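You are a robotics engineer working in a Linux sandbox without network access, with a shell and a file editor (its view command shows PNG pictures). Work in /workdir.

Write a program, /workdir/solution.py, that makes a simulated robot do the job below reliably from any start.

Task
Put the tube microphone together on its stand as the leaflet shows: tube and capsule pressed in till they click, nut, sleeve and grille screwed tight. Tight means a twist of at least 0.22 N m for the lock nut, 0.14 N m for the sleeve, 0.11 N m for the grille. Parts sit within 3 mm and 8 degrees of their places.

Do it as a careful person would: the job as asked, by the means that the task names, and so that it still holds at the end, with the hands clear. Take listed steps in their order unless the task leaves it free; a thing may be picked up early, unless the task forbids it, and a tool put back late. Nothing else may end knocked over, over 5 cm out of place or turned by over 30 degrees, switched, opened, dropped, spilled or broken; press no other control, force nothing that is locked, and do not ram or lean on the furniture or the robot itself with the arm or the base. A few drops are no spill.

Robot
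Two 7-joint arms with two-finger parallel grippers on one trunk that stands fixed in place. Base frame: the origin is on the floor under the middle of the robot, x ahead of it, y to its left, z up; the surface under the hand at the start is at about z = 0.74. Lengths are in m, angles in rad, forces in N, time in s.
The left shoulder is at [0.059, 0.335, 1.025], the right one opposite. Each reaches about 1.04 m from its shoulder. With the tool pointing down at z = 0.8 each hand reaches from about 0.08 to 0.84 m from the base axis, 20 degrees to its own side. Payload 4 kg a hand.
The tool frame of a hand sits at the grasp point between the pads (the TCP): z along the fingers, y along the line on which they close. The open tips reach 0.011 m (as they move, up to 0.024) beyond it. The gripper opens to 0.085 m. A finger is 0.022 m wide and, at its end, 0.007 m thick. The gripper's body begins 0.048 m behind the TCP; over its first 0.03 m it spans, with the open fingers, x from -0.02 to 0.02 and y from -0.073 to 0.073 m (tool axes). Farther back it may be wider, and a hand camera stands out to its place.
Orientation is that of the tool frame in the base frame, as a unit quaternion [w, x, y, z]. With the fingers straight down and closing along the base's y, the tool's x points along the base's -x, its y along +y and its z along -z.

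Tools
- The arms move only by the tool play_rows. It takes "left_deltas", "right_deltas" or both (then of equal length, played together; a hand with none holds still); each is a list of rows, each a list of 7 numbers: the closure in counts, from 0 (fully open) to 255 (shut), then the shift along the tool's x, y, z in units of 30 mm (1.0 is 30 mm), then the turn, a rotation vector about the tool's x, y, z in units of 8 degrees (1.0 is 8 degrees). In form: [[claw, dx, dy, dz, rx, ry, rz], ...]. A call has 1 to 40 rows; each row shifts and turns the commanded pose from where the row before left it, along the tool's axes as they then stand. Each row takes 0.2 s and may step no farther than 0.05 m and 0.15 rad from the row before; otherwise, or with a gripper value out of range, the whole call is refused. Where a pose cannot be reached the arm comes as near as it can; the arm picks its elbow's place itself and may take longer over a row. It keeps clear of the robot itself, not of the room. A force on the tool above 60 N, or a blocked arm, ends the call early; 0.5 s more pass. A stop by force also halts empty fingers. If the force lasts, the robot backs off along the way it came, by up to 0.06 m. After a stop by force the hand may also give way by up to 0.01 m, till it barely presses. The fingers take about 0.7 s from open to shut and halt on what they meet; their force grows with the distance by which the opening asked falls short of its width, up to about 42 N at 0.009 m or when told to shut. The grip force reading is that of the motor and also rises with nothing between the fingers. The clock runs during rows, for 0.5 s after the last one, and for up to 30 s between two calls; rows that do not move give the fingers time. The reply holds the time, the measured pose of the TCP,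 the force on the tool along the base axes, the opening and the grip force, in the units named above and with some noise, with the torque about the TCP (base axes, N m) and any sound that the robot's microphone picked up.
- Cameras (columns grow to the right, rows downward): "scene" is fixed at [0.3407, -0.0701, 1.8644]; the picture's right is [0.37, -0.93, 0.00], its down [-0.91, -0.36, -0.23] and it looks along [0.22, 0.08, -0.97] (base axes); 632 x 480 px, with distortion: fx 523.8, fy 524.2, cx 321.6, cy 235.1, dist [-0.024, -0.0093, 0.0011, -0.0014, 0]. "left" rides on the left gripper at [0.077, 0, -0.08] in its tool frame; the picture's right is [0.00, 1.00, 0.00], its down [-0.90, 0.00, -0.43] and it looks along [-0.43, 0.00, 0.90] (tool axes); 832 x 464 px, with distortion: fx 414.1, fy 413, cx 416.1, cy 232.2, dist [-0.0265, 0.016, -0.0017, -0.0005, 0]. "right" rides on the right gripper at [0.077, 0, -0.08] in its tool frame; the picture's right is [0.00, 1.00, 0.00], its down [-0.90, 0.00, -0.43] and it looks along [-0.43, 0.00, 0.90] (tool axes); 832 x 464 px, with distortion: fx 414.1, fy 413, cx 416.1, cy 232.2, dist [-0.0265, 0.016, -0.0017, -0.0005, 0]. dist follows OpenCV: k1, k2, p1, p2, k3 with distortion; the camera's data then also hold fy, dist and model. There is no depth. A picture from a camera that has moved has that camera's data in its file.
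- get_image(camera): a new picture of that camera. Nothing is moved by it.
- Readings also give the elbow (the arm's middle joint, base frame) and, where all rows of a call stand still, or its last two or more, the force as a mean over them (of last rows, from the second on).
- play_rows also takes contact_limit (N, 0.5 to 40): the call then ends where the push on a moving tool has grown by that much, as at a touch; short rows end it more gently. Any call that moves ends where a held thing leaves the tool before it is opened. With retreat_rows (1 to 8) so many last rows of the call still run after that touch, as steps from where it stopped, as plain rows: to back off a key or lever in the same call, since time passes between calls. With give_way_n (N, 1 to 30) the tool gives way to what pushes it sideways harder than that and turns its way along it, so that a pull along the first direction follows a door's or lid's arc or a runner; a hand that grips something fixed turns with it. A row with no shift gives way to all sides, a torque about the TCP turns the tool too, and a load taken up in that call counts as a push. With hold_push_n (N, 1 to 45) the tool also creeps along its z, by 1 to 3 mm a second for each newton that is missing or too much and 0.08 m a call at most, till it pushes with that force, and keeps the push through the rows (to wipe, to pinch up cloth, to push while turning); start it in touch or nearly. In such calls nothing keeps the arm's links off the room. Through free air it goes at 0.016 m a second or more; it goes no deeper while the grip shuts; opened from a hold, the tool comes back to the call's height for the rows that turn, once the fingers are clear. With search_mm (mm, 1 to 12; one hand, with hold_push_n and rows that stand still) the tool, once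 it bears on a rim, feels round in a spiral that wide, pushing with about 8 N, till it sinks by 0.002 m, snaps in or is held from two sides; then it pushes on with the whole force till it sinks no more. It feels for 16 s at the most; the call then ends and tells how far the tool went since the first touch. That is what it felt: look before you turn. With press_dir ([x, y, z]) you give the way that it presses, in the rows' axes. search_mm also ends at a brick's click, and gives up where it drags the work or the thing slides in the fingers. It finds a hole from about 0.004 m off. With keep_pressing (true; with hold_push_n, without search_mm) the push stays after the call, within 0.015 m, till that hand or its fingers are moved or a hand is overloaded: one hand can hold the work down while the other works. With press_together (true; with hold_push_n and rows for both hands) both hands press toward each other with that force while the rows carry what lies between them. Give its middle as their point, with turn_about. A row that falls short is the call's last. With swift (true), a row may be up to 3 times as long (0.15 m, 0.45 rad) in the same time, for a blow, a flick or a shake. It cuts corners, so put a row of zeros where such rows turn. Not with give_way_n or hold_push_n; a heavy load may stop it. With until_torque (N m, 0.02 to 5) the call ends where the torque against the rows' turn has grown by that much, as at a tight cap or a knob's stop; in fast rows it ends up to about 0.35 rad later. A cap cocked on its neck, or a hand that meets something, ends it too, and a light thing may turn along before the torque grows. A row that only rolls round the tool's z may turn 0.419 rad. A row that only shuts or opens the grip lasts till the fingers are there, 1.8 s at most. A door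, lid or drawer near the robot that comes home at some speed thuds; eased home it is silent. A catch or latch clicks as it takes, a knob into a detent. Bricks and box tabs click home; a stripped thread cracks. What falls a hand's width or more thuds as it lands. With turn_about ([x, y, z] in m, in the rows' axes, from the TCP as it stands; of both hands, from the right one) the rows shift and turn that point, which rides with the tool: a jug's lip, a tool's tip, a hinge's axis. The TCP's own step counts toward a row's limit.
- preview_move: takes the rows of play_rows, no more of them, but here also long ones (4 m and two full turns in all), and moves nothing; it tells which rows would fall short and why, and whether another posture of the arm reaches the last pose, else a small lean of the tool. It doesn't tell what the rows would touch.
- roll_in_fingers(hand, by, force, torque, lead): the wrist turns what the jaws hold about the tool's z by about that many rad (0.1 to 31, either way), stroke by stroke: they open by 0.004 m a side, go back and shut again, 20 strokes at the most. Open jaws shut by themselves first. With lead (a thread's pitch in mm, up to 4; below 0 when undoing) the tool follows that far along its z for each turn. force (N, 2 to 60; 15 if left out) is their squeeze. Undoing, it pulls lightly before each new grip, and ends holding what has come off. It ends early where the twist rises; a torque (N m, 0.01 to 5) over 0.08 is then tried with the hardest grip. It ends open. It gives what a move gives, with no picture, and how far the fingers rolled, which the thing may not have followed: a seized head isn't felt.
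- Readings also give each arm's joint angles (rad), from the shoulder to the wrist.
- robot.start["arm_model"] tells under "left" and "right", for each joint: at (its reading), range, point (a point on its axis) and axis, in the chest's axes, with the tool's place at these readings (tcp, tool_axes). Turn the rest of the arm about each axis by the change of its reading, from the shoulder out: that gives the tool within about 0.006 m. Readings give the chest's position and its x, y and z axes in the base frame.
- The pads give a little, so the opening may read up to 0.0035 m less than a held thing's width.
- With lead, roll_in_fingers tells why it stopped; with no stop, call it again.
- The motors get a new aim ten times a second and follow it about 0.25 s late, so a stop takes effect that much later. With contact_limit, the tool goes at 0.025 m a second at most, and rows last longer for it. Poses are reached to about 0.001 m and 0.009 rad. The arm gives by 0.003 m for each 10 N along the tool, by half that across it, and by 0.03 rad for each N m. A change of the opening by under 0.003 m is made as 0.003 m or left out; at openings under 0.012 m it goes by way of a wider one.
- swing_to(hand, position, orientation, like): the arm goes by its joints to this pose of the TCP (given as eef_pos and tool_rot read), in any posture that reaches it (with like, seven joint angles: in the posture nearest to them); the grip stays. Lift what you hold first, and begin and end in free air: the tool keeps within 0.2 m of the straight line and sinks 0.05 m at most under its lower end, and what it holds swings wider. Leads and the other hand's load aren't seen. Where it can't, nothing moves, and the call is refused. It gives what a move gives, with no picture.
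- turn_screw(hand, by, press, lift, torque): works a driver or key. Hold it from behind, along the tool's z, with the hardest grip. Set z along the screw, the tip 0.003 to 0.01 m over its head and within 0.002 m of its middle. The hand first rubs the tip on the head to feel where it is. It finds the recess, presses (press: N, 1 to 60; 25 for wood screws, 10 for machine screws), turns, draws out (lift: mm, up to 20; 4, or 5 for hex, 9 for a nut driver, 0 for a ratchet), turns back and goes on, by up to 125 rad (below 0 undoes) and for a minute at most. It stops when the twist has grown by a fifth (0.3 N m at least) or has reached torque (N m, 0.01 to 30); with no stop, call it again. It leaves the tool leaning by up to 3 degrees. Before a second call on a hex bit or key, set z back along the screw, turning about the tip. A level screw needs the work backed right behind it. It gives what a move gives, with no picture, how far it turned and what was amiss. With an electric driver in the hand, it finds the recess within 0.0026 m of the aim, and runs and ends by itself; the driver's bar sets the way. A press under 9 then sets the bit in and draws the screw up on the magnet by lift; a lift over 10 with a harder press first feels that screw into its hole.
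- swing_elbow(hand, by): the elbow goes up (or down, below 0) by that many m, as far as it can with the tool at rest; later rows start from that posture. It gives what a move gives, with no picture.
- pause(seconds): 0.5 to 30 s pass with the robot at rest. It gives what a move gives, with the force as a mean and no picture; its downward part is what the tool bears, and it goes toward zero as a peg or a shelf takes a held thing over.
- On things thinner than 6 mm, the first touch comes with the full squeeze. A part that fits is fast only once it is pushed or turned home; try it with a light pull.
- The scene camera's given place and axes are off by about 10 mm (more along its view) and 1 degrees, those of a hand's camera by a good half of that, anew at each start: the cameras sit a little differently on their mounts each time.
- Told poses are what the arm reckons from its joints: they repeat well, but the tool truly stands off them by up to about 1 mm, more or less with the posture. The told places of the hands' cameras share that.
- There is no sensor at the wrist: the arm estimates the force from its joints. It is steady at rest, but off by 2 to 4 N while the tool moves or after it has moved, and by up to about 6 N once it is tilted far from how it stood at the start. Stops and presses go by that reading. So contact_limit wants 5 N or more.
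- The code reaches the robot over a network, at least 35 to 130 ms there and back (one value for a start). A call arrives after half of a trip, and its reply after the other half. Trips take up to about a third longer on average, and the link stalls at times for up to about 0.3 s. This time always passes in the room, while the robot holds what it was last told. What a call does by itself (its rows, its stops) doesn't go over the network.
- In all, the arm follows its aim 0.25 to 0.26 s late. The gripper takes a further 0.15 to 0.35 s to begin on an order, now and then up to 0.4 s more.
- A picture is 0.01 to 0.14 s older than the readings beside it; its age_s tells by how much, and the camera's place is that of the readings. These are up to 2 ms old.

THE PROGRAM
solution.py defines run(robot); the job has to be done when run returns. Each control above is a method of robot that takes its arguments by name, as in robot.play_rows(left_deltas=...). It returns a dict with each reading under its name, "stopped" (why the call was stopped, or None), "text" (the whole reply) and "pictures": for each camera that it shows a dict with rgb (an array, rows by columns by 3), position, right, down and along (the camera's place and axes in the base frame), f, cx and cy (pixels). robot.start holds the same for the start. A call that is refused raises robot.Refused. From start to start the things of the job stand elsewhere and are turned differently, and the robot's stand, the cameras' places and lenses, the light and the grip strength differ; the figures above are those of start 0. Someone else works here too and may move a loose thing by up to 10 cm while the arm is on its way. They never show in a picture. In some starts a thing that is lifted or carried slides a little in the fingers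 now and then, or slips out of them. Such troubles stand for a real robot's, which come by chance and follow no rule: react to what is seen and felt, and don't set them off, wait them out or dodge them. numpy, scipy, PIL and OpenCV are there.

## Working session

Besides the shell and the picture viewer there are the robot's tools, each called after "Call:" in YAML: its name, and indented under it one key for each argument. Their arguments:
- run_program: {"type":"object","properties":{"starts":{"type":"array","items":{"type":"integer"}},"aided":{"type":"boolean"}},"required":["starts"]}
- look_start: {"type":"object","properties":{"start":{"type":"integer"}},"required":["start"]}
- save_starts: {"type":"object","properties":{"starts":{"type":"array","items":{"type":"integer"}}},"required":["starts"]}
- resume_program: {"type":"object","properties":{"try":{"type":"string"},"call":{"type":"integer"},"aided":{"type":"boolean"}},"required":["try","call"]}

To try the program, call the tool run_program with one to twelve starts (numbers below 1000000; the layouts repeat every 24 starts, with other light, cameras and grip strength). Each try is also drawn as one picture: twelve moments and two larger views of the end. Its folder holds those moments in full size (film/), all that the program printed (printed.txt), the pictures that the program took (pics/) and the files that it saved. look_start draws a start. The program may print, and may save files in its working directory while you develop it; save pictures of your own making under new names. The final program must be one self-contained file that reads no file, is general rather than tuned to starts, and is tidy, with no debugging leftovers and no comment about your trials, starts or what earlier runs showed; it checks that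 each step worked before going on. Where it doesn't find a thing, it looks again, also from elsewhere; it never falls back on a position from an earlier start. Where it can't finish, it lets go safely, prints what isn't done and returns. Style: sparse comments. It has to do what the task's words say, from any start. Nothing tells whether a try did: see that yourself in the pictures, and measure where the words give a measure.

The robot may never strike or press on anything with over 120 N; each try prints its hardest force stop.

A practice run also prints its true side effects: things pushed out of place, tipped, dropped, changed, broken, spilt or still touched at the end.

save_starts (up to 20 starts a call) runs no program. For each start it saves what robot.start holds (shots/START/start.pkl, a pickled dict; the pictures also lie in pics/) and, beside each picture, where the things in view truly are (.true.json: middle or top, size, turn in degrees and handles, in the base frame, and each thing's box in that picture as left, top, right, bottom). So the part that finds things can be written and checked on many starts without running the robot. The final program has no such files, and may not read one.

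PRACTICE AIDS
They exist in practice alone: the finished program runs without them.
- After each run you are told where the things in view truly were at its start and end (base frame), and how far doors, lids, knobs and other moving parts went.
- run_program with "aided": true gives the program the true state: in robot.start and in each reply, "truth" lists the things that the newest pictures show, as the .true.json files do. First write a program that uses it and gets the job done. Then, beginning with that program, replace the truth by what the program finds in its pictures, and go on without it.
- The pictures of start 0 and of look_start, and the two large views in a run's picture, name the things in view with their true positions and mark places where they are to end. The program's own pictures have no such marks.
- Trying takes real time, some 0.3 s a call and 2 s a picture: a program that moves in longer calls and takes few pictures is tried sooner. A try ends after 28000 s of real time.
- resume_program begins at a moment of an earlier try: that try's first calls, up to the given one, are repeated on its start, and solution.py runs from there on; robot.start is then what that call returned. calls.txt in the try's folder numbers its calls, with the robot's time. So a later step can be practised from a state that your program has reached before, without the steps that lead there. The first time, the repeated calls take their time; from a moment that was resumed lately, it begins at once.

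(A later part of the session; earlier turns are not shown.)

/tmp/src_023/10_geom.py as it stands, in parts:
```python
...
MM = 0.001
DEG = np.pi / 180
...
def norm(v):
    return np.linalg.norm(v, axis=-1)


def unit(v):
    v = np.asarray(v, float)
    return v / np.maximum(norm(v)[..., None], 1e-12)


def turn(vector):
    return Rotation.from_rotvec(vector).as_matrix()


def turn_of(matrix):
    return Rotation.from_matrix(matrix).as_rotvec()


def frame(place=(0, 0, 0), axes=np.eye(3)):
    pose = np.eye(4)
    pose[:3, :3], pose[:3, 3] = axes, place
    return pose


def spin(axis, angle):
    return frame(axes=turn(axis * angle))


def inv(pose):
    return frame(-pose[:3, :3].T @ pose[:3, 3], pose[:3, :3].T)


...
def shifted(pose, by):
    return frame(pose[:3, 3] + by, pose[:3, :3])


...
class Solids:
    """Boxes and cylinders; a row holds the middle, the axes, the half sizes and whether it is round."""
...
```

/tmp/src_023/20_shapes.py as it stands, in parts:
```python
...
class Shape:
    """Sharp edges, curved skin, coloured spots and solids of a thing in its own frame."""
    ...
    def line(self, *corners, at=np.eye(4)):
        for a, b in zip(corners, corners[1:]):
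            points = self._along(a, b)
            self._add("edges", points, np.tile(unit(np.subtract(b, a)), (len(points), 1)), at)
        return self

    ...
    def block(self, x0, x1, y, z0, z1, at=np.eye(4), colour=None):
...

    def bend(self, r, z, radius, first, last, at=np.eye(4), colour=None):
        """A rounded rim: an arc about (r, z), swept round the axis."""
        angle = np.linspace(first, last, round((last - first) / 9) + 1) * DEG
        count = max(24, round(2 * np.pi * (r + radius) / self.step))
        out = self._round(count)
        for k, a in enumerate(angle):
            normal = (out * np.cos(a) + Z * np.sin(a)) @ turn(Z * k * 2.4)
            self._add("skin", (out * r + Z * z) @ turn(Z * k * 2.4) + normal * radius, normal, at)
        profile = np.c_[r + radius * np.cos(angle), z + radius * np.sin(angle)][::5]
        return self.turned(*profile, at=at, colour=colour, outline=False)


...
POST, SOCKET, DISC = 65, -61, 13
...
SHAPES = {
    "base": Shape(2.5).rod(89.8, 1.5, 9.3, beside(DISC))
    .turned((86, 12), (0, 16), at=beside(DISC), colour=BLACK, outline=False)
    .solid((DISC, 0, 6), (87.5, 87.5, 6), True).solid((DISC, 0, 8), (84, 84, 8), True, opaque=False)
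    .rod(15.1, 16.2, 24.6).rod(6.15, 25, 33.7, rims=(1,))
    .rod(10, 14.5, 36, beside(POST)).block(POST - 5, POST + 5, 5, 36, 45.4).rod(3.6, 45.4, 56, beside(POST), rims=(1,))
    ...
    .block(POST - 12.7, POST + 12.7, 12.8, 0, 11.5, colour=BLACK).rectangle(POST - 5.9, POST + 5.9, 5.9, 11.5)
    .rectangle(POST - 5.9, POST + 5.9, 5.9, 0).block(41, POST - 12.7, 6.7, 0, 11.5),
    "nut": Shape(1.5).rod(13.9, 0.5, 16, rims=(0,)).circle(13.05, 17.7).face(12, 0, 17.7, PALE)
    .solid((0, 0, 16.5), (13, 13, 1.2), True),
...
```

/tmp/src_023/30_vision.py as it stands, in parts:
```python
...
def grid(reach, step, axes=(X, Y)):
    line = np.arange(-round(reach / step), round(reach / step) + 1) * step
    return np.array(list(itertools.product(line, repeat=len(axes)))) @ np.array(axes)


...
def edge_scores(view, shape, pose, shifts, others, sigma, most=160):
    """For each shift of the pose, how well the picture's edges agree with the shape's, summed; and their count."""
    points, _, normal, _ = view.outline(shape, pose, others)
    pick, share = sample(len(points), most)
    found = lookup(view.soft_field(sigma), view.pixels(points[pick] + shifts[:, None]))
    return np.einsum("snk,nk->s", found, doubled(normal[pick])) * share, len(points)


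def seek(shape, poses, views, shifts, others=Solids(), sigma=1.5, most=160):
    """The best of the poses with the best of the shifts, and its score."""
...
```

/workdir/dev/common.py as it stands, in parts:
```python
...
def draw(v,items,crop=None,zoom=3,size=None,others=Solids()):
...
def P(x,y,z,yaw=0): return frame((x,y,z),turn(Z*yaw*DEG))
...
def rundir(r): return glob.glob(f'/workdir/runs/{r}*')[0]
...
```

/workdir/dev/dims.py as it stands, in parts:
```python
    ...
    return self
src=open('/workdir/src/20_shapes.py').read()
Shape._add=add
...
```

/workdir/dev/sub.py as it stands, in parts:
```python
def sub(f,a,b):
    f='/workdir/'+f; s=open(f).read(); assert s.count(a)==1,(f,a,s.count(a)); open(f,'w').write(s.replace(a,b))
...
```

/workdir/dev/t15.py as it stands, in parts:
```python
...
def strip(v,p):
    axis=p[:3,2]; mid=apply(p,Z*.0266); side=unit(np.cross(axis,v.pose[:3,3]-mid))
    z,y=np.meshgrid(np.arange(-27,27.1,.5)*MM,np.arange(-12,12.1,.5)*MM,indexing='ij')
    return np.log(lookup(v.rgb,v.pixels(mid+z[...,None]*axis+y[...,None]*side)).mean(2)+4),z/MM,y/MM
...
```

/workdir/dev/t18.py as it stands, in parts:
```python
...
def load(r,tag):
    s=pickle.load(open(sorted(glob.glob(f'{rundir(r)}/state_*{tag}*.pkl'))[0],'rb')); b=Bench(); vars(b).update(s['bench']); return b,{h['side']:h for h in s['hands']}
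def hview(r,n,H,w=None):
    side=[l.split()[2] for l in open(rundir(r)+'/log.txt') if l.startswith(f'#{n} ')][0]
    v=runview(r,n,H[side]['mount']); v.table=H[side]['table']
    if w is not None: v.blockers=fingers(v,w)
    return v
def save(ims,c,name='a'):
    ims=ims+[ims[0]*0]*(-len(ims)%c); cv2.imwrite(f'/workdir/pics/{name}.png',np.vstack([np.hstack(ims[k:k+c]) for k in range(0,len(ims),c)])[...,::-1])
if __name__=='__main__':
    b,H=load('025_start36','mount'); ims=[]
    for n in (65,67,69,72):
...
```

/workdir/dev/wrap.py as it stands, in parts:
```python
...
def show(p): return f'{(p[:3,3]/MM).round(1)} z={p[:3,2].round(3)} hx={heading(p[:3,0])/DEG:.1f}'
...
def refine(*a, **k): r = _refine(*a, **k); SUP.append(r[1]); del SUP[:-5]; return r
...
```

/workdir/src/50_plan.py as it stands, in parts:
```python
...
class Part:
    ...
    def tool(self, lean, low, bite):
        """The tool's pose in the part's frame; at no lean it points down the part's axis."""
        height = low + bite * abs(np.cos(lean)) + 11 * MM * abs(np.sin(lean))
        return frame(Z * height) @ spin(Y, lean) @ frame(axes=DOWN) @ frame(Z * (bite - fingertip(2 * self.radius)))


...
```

View /workdir/pics/a.png

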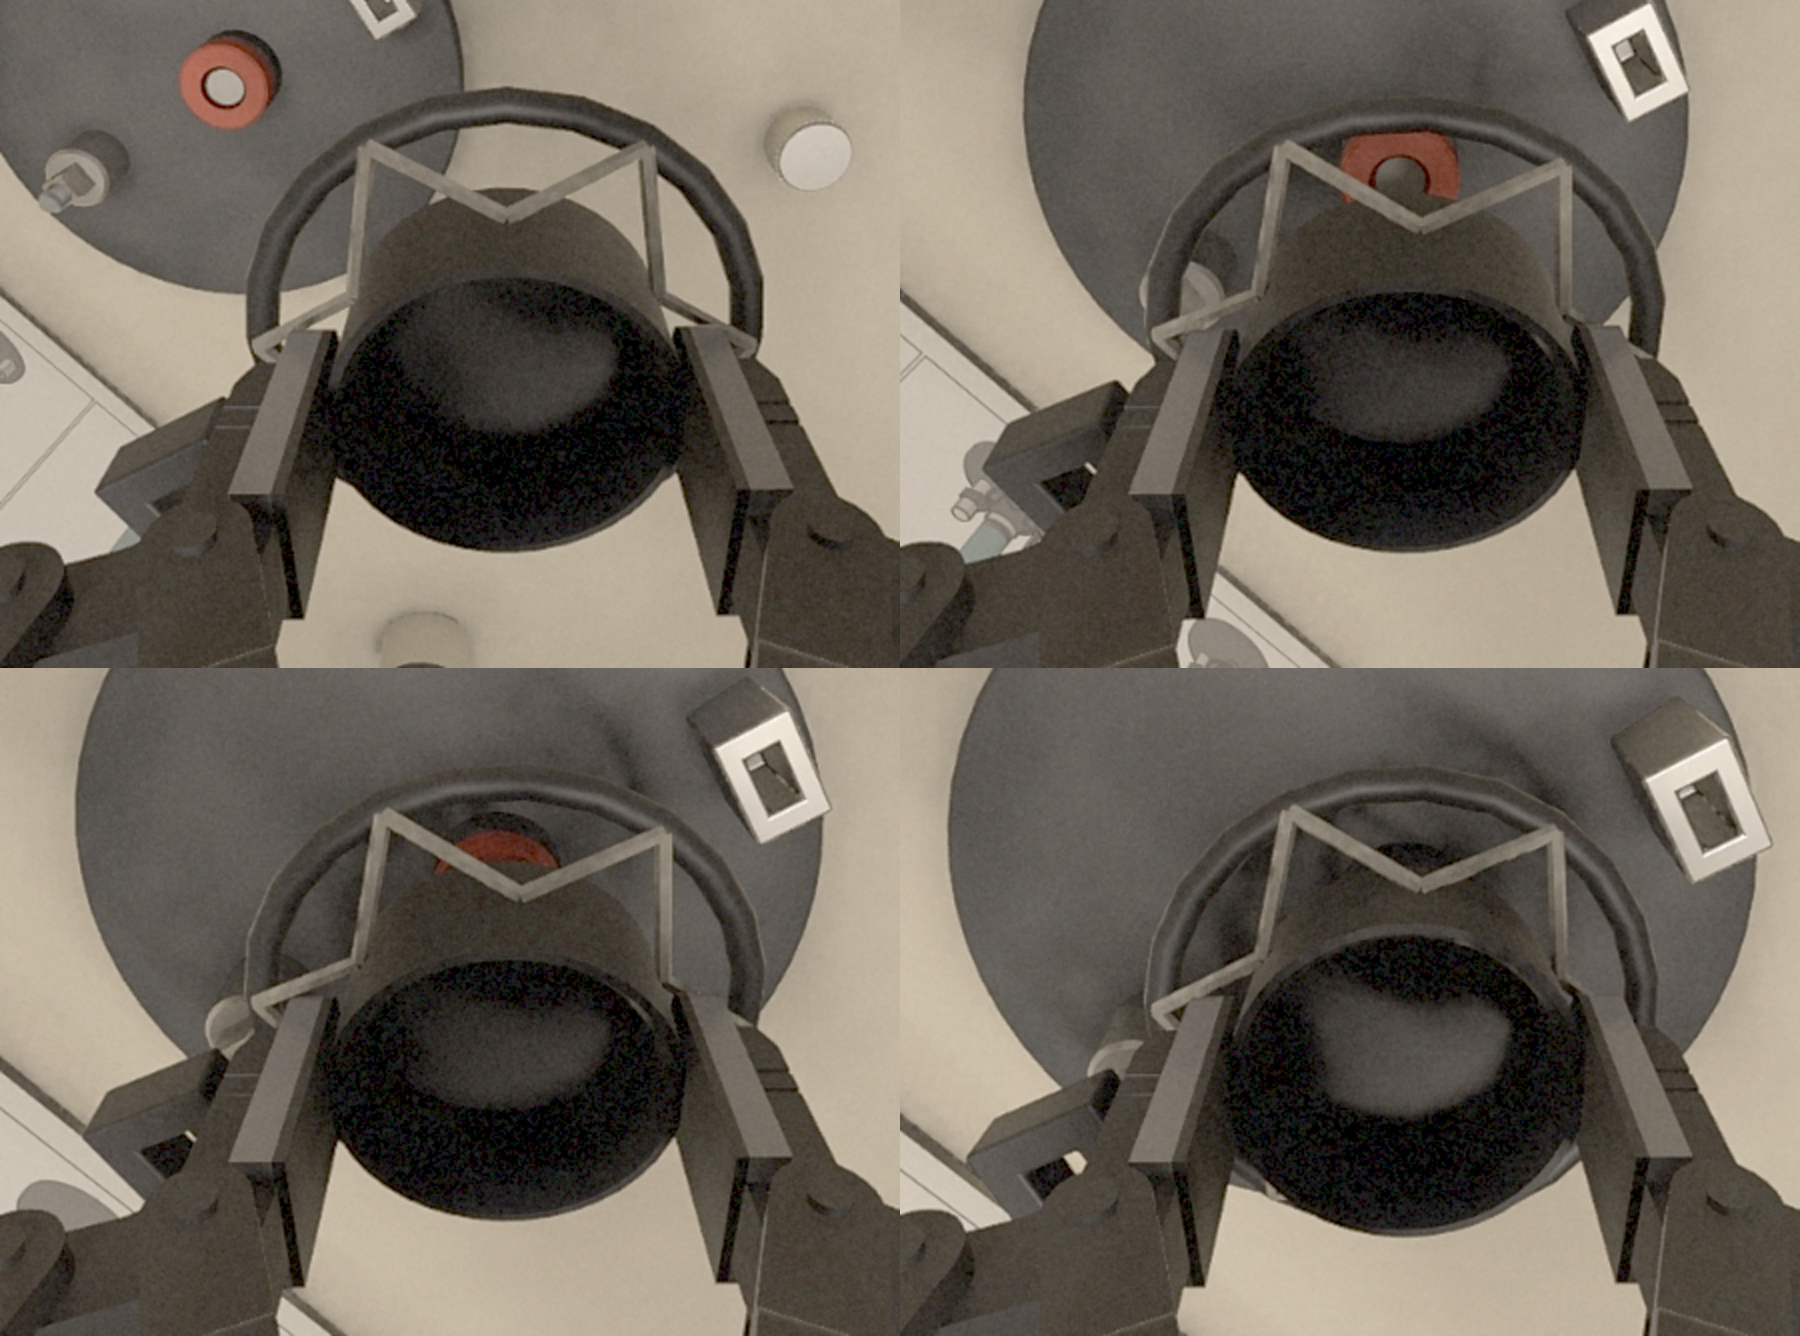

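```bash
cd /workdir/dev; cat > t19.py <<'E'
from t18 import *
from scipy.optimize import minimize
b,H=load('025_start36','mount')
V=[]
for n,p in ((58,P(0.7113,0.2944,0.740,10.2)),(60,P(0.7117,0.2939,0.7405,10.2))):
    v=hview('025_start36',n,H,0.077); V.append((v,p))
# the held pose
import re
L=[l for l in open(rundir('025_start36')+'/log.txt') if l.startswith(('#60 ','#61 ','#62 ','#63 ','#64 '))]
for l in L: print(l[:200])
v=hview('025_start36',65,H,0.054)
v60=V[1][0]
pick=shifted(v60.tool@frame(Z*0.04),0)
held=inv(pick)@V[1][1]
p=seek(SHAPES['mount'],[v.tool@held],[v],grid(3*MM,0.5*MM,(X,Y,Z)))[0]
p,s=refine(SHAPES['mount'],p,[v],(1e-3,1e-3,1e-3,0.002,0.002,0.02)); print(show(inv(v.tool)@p),s)
V.append((v,p))
def cords(x):
    ro,zo,ri,zi,w,h=x; s=Shape(); s.solids=SHAPES['mount'].solids
    for k in range(6):
        for side in (1,-1):
            a=np.array([ro,0,zo])@turn(Z*(30+60*k)*DEG).T; c=np.array([ri,0,zi])@turn(Z*(30+60*k+30*side)*DEG).T
            e=unit(c-a); n=unit(np.cross(Z,e))
            s.block(0,norm(c-a),w,-h,h,frame(a*MM,np.array([e,n,np.cross(e,n)]).T))
    return s
def score(x,sig):
    s=cords(x); t=0
    for v,p in V:
        a,c=edge_scores(v,s,p,np.zeros((1,3)),Solids(),sig,2000); t+=a[0]/(c+10)
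    return -t
x=np.array([42,6,27.5,12.5,1,1.])
for sig in (1.5,0):
    r=minimize(score,x,args=(sig,),method='Nelder-Mead',options=dict(xatol=0.02,fatol=1e-3,initial_simplex=x+np.vstack([np.zeros(6),np.diag([.7,.7,.7,.7,.2,.2])]))); x=r.x; print(r.fun,x.round(2))
save([draw(v,[(cords(x),p)],size=800) for v,p in V[1:]],2)
E
python3 t19.py
```

```text
#60 get_image left

#61 play_rows 4 rows claw 24 sum [ 0.01 -0.02  1.32 -0.   -0.    0.  ] contact_limit=8 t=190.9 pos=[0.7115, 0.2933, 0.7738] F=[-1.1, 0.7, 1.5] T=[-0.21, -0.19, 0.11] w=0.0777 g=0.0

#62 play_rows 1 rows claw 132 sum [0. 0. 0. 0. 0. 0.] t=192.3 pos=[0.7115, 0.2933, 0.7739] F=[-0.5, 0.5, 2.6] T=[-0.15, 0.0, 0.04] w=0.054 g=40.5

#63 play_rows 7 rows claw 132 sum [ 0.    0.02 -1.67  0.02 -0.   -0.01] contact_limit=30 t=194.8 pos=[0.7115, 0.2937, 0.8246] F=[0.4, -0.5, 0.0] T=[-0.02, 0.1, -0.03] w=0.054 g=40.8

#64 swing_to left t=196.6 pos=[0.608, 0.165, 0.9505] F=[-0.6, 0.4, -1.1] T=[-0.08, 0.0, 0.05] w=0.054 g=40.3

[ 0.44 -0.14 32.7 ] z=[ 0.001 -0.001 -1.   ] hx=-119.8 0.32073531679687095
-1.8688140191570266 [42.    5.23 28.   12.25  1.14 -0.  ]
-1.8417398885171576 [42.15  5.46 27.87 11.96  1.13 -0.01]
```

View /workdir/pics/a.png

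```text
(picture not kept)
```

```bash
cd /workdir; cat dev/sub.py; cat dev/t13.py dev/t16.py; grep -h "held " runs/02[0-5]*/log.txt | awk '{print}' | sed 's/  */ /g' | python3 -c "
import sys,re
for l in sys.stdin:
    m=re.findall(r'-?\d+\.?\d*',l); v=[float(x) for x in m]
    if max(abs(x) for x in v[:3])>1.6: print(l.strip())
" | head -60
```

```text
def sub(f,a,b):
    f='/workdir/'+f; s=open(f).read(); assert s.count(a)==1,(f,a,s.count(a)); open(f,'w').write(s.replace(a,b))
def between(f,a,b,new):
    f='/workdir/'+f; s=open(f).read(); assert s.count(a)==1,(f,a,s.count(a)); i=s.index(a); j=s.index(b,i+1) if b else len(s); open(f,'w').write(s[:i]+new+s[j:])
from common import *
S=state('022_start18','tube'); mount=S['hands'][0]['mount']
def nominal(name,key):
    g=[g for g in side_grasps(name,PARTS[name].lying) if g.key==key][0]; return inv(g.tool)
def half(v):
    d=dict(rgb=cv2.resize(v.raw.astype(np.float32),None,fx=.5,fy=.5,interpolation=cv2.INTER_AREA),position=v.told[:3,3],right=v.told[:3,0],down=v.told[:3,1],along=v.told[:3,2],f=v.focal[0]/2,fy=v.focal[1]/2,cx=(v.centre[0]-.5)/2,cy=(v.centre[1]-.5)/2,dist=v.lens)
    return View(d,v.mount,v.blockers)
def fingers(v,w):
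    h,tip=w/2,fingertip(w); s=Solids()
    for side in (1,-1):
        s+=Solids.one(frame((0, side * (h + 0.0035), tip - 0.0188)), (0.011, 0.0035, 0.0188))+Solids.one(frame((0, side * (h + 0.008), tip - 0.027)), (0.008, 0.007, 0.014))
    return s.at(v.tool)
CASES=[(n,'tube',(-75,1),.0204) for n in (351,353,355,358)]+[(n,'tube',(75,0),.0204) for n in (414,416,418)]+[(n,'capsule',(-60,0),.024) for n in (516,518,521,526)]
if __name__=='__main__':
  ims=[];maps=[]
  for n,name,key,w in CASES:
    try: v=runview('022_start18',n,mount)
    except ValueError: print('no',n); continue
    v.blockers=fingers(v,w); p=v.tool@nominal(name,key)
    ims.append(draw(v,[(SHAPES[name],p)],crop=(316,90,200,300),zoom=1.1)); row=[]
    for vv,sg in ((v,1.5),(half(v),1.0)):
        sh=grid(12*MM,.6*MM,v.tool[:3,[0,2]].T); sc,c=edge_scores(vv,SHAPES[name],p,sh,Solids(),sg,400); sc=(sc/(c+10)).reshape(41,41)
        k=np.unravel_index(sc.argmax(),sc.shape); print(n,name,'peak',(np.array(k)-20)*.6,round(sc.max(),3),'at0',round(sc[19:22,19:22].max(),3),end=' | ')
        row.append(cv2.applyColorMap(cv2.resize((np.clip(sc/sc.max(),0,1)*255).astype(np.uint8),(110,110),interpolation=0),cv2.COLORMAP_JET)[...,::-1])
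    print(); ims[-1]=np.vstack([ims[-1],np.hstack(row)])
  mont(ims,6,'/workdir/pics/a.png',1)
from t13 import *
class B:
    def screens(s): return Solids()
class J: bench=B()
class H: pass
for n,name,key,w in CASES:
    try: v=runview('022_start18',n,mount)
    except ValueError: continue
    v.blockers=fingers(v,w); out=[]
    for fake in (0,3,5):
        h=H(); h.cargo=name; g=nominal(name,key); h.down=unit(np.array([0.26*np.sign(key[0]),0,1])); h.gripped=shifted(g,-h.down*fake*MM)
        r=Scout.fit_held(J(),h,v,False); out.append(((r[:3,3]-g[:3,3])/MM).round(1))
    print(n,name,*out)
#79 play_rows 1 rows claw 180 sum [0. 0. 0. 0. 0. 0.] t=234.9 pos=[0.5865, 0.2909, 0.7701] F=[-0.7, 1.6, -0.2] T=[-0.1, -0.07, 0.04] w=0.0252 g=3.4 | ['stopped in row 1 (left hand): the held thing left the tool; the commanded pose is now the measured one'] ['stopped in row 1 (left hand)']
#41 play_rows 1 rows claw 180 sum [0. 0. 0. 0. 0. 0.] t=158.7 pos=[0.5844, 0.3379, 0.7692] F=[-0.4, 0.2, 0.6] T=[-0.02, -0.15, -0.04] w=0.0288 g=0.0 | ['stopped in row 1 (left hand): the held thing left the tool; the commanded pose is now the measured one'] ['stopped in row 1 (left hand)']
held ring slid [-3.6 -0.3 2.7] turned [ 0.1 -8. 0.1] sup [0.27 0.41]
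held ring slid [ 1.6 -0.4 1.8] turned [ 0.1 12.7 0.1] sup [0.28 0.37]
held nut slid [ 0.6 -0.1 -1.7] turned [-0. 0. 0.] sup [0.53 0.47]
held tube slid [-1. 0.1 3.4] turned [-0. -0. 0.] sup [0.09 0.11]
held tube slid [ 3.8 -0.1 -10.3] turned [ 0. 16.5 -0.1] sup [0.07 0.11]
held tube slid [-5.2 0.1 5.9] turned [-0. -0. -0.2] sup [0.14 0.16]
held tube slid [ 3.2 -0.2 -2.1] turned [ 0. 0. -0.1] sup [0.13 0.15]
held tube slid [-2.9 0.1 -0.4] turned [-0. 3.7 -0. ] sup [0.14 0.17]
held tube slid [ -7. 0.1 -14.2] turned [ 0.1 20.9 0.3] sup [0.15 0.17]
held tube slid [-1.4 0. -5.1] turned [ 0. -0. 0.1] sup [0.26 0.23]
held capsule slid [-11.4 -0. -4.2] turned [ 0. -13.3 -0. ] sup [0.17 0.26]
held capsule slid [ 8.3 -0. 7.2] turned [ 0. 0. -0.] sup [0.13 0.1 ]
held filter slid [ 0.9 -0.6 -1.9] turned [-1.1 1. -0.5] sup [0.36 0.38]
held filter slid [ 0.1 -0. 2.9] turned [1.8 0.3 0.4] sup [0.37 0.36]
held filter slid [ 3.2 -0.1 -3.4] turned [0.9 0.6 0.1] sup [0.27 0.24]
held filter slid [-0.3 -0. 1.7] turned [ 0.2 0.6 -0. ] sup [0.26 0.25]
held filter slid [-0.4 0.1 2.3] turned [-0. 0.3 0. ] sup [0.24 0.26]
held filter slid [ 2.8 -0. -2. ] turned [0.6 0.5 0.2] sup [0.3 0.32]
held filter slid [-1.2 0.1 3.4] turned [-0.6 -4.1 -0. ] sup [0.22 0.26]
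#677 play_rows 3 rows claw 255 sum [0. 0. 0. 0. 0. 0.] hold_push_n=9 press_dir=[0.968, -0.008, 0.251] search_mm=4 t=1782.9 pos=[0.5593, 0.163, 0.8673] F=[-0.1, 2.4, 2.5] T=[0.3, -0.13, 0.21] w=0.0124 g=42.3 | ['the left tool went since the first touch: [-0.0001, 0.0054, -0.0148]', 'stopped in row 3 (left hand): it sank and bears again, or is held from two sides; the commanded pose is now the measured one'] ['the left tool went since the first touch', 'stopped in row 3 (left hand)']
#40 play_rows 1 rows claw 183 sum [0. 0. 0. 0. 0. 0.] t=158.3 pos=[0.5847, 0.2845, 0.7683] F=[0.2, 0.5, 2.0] T=[-0.01, 0.02, -0.05] w=0.0187 g=17.5 | ['stopped in row 1 (left hand): the held thing left the tool; the commanded pose is now the measured one'] ['stopped in row 1 (left hand)']
held tube slid [-2.6 0. 0.4] turned [0. 0. 0.] sup [0.31 0.36]
#523 play_rows 3 rows claw 255 sum [0. 0. 0. 0. 0. 0.] hold_push_n=9 press_dir=[-0.966, 0.001, 0.258] search_mm=4 t=1255.8 pos=[0.6943, 0.1095, 0.8556] F=[0.0, 2.9, 2.2] T=[0.37, 0.03, 0.22] w=0.0125 g=41.3 | ['the left tool went since the first touch: [-0.0023, 0.0002, -0.022]', 'stopped in row 3 (left hand): it sank and bears again, or is held from two sides; the commanded pose is now the measured one'] ['the left tool went since the first touch', 'stopped in row 3 (left hand)']
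held body slid [-1.4 0. 3.5] turned [-0. 0. -0.] sup [0.24 0.31]
#40 play_rows 7 rows claw 183 sum [-0.28 0.01 -1.65 0.03 0. -0.02] contact_limit=30 t=147.9 pos=[0.4623, 0.1845, 0.7794] F=[-0.8, -0.1, -0.4] T=[0.02, -0.16, 0.02] w=0.0245 g=0.0 | ['stopped in row 2 (left hand): the held thing left the tool; the commanded pose is now the measured one'] ['stopped in row 2 (left hand)']
RECOVER it could not be lifted: stopped in row 2 (left hand): the held thing left the tool; the commanded pose is now the measured one
#67 play_rows 1 rows claw 183 sum [0. 0. 0. 0. 0. 0.] t=200.2 pos=[0.5085, 0.2321, 0.7672] F=[-1.3, -1.3, 0.0] T=[0.19, -0.15, 0.04] w=0.0256 g=3.2 | ['stopped in row 1 (left hand): the held thing left the tool; the commanded pose is now the measured one'] ['stopped in row 1 (left hand)']
#68 play_rows 1 rows claw 183 sum [0. 0. 0. 0. 0. 0.] t=201.4 pos=[0.5085, 0.232, 0.7674] F=[-1.3, -1.4, 0.1] T=[0.19, -0.13, 0.01] w=0.0252 g=9.3 | ['stopped in row 1 (left hand): the held thing left the tool; the commanded pose is now the measured one'] ['stopped in row 1 (left hand)']
held body slid [ 5.5 -0.1 -0.2] turned [-0. 0.1 -0. ] sup [0.14 0.4 ]
#41 play_rows 1 rows claw 183 sum [0. 0. 0. 0. 0. 0.] t=159.2 pos=[0.711, -0.0777, 0.7686] F=[-0.1, 0.1, 0.3] T=[-0.21, -0.04, 0.0] w=0.0248 g=2.5 | ['stopped in row 1 (left hand): the held thing left the tool; the commanded pose is now the measured one'] ['stopped in row 1 (left hand)']
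held mount slid [-0.8 -0.1 5.2] turned [ 0. -0. -1.6] sup [0.07 0.09]
held mount slid [-4.7 0.3 -5.9] turned [-0. -0. 1.] sup [0.07 0.11]
#152 play_rows 3 rows claw 132 sum [0. 0. 0. 0. 0. 0.] hold_push_n=9 press_dir=[-0.0, 0.004, 1.0] search_mm=4 t=370.8 pos=[0.678, 0.1133, 0.8104] F=[-1.5, 0.2, 2.0] T=[-0.13, 0.02, -0.2] w=0.0525 g=40.6 | ['the left tool went since the first touch: [-0.0039, 0.0002, -0.0097]', 'stopped in row 3 (left hand): it sank and bears again, or is held from two sides; the commanded pose is now the measured one'] ['the left tool went since the first touch', 'stopped in row 3 (left hand)']
#191 swing_to left t=437.3 pos=[0.5939, 0.2479, 0.8423] F=[-0.6, -0.3, 0.5] T=[-0.06, 0.02, 0.03] w=0.0159 g=0.0 | ['stopped (left hand): the held thing left the tool; the commanded pose is now the measured one'] ['stopped (left hand)']Traceback (most recent call last):
  File "<string>", line 5, in <module>
    if max(abs(x) for x in v[:3])>1.6: print(l.strip())
       ~~~^^^^^^^^^^^^^^^^^^^^^^^
ValueError: max() iterable argument is empty
```

```bash
cd /workdir/dev; python3 - <<'E'
from sub import *
sub('src/20_shapes.py','''    def bend(self, r, z''','''    def star(self, outer, inner, half):
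        """Cords that zigzag between six outer and six inner points, each given as (r, z)."""
        corners = [turn(Z * k * 30 * DEG) @ np.insert((inner, outer)[k % 2], 1, 0) for k in range(13)]
        for a, b in zip(corners, corners[1:]):
            aside = unit(np.cross(Z, b - a)) * half
            self.line(a + aside, b + aside).line(a - aside, b - aside)
        return self

    def bend(self, r, z''')
sub('src/20_shapes.py','''.block(41, POST - 12.7, 6.7, 0, 11.5),''','''.block(41, POST - 12.7, 6.7, 0, 11.5)
    .star((42.1, 5.4), (27.9, 12.1), 1.13),''')
E
cat > t20.py <<'E'
from t18 import *
b,H=load('025_start36','mount')
S=SHAPES['mount']
held=frame(np.array([0.44,-0.14,32.7])*MM, turn(Z*-119.8*DEG)@turn(X*np.pi))
ims=[]
for n in (65,67,69,72,78,80,83,86):
    v=hview('025_start36',n,H,0.054)
    t=time.time()
    poses=[v.tool@frame(held[:3,3])@spin(Z,a*DEG)@spin(Y,c*DEG)@frame(-held[:3,3])@held for a in range(-24,25,3) for c in (-6,-3,0,3,6)]
    p,sc=seek(S,poses,[v],grid(7*MM,0.7*MM,v.tool[:3,[0,2]].T),most=300)
    p,s=refine(S,p,[v],(1e-3,5e-4,1e-3,0.01,0.05,0.03),v.tool)
    h=inv(v.tool)@p
    print(n,((h[:3,3]-held[:3,3])/MM).round(1),(turn_of(h[:3,:3]@held[:3,:3].T)/DEG).round(1),round(sc,2),round(s,2),round(time.time()-t,1))
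    ims.append(draw(v,[(S,p)],size=400))
save(ims,4)
E
python3 t20.py
```

```text
65 [-0.1 -0.   0.1] [-0.3 -0.5 -0. ] 0.56 0.34 0.7
67 [-0.6  0.1  0.1] [-0.3  2.1  4.2] 0.38 0.25 0.7
69 [-0.6  0.   0.1] [-0.3  2.1  4.2] 0.37 0.24 0.7
72 [ 1.2 -0.2 -5.5] [ 0.7 -3.6  3.5] 0.36 0.16 0.7
78 [-6.9 -0.   0.8] [ 0.1 -7.5  2.5] 0.35 0.18 0.7
80 [-6.   0.3 -0.5] [-0.1 -7.2  2.6] 0.31 0.13 0.9
83 [ 0.2  0.2 -4.9] [ 0.4 -5.9  2.9] 0.3 0.12 0.7
86 [-2.6 -0.2 -3.9] [ 0.2 -4.3  3.3] 0.28 0.09 0.7
```

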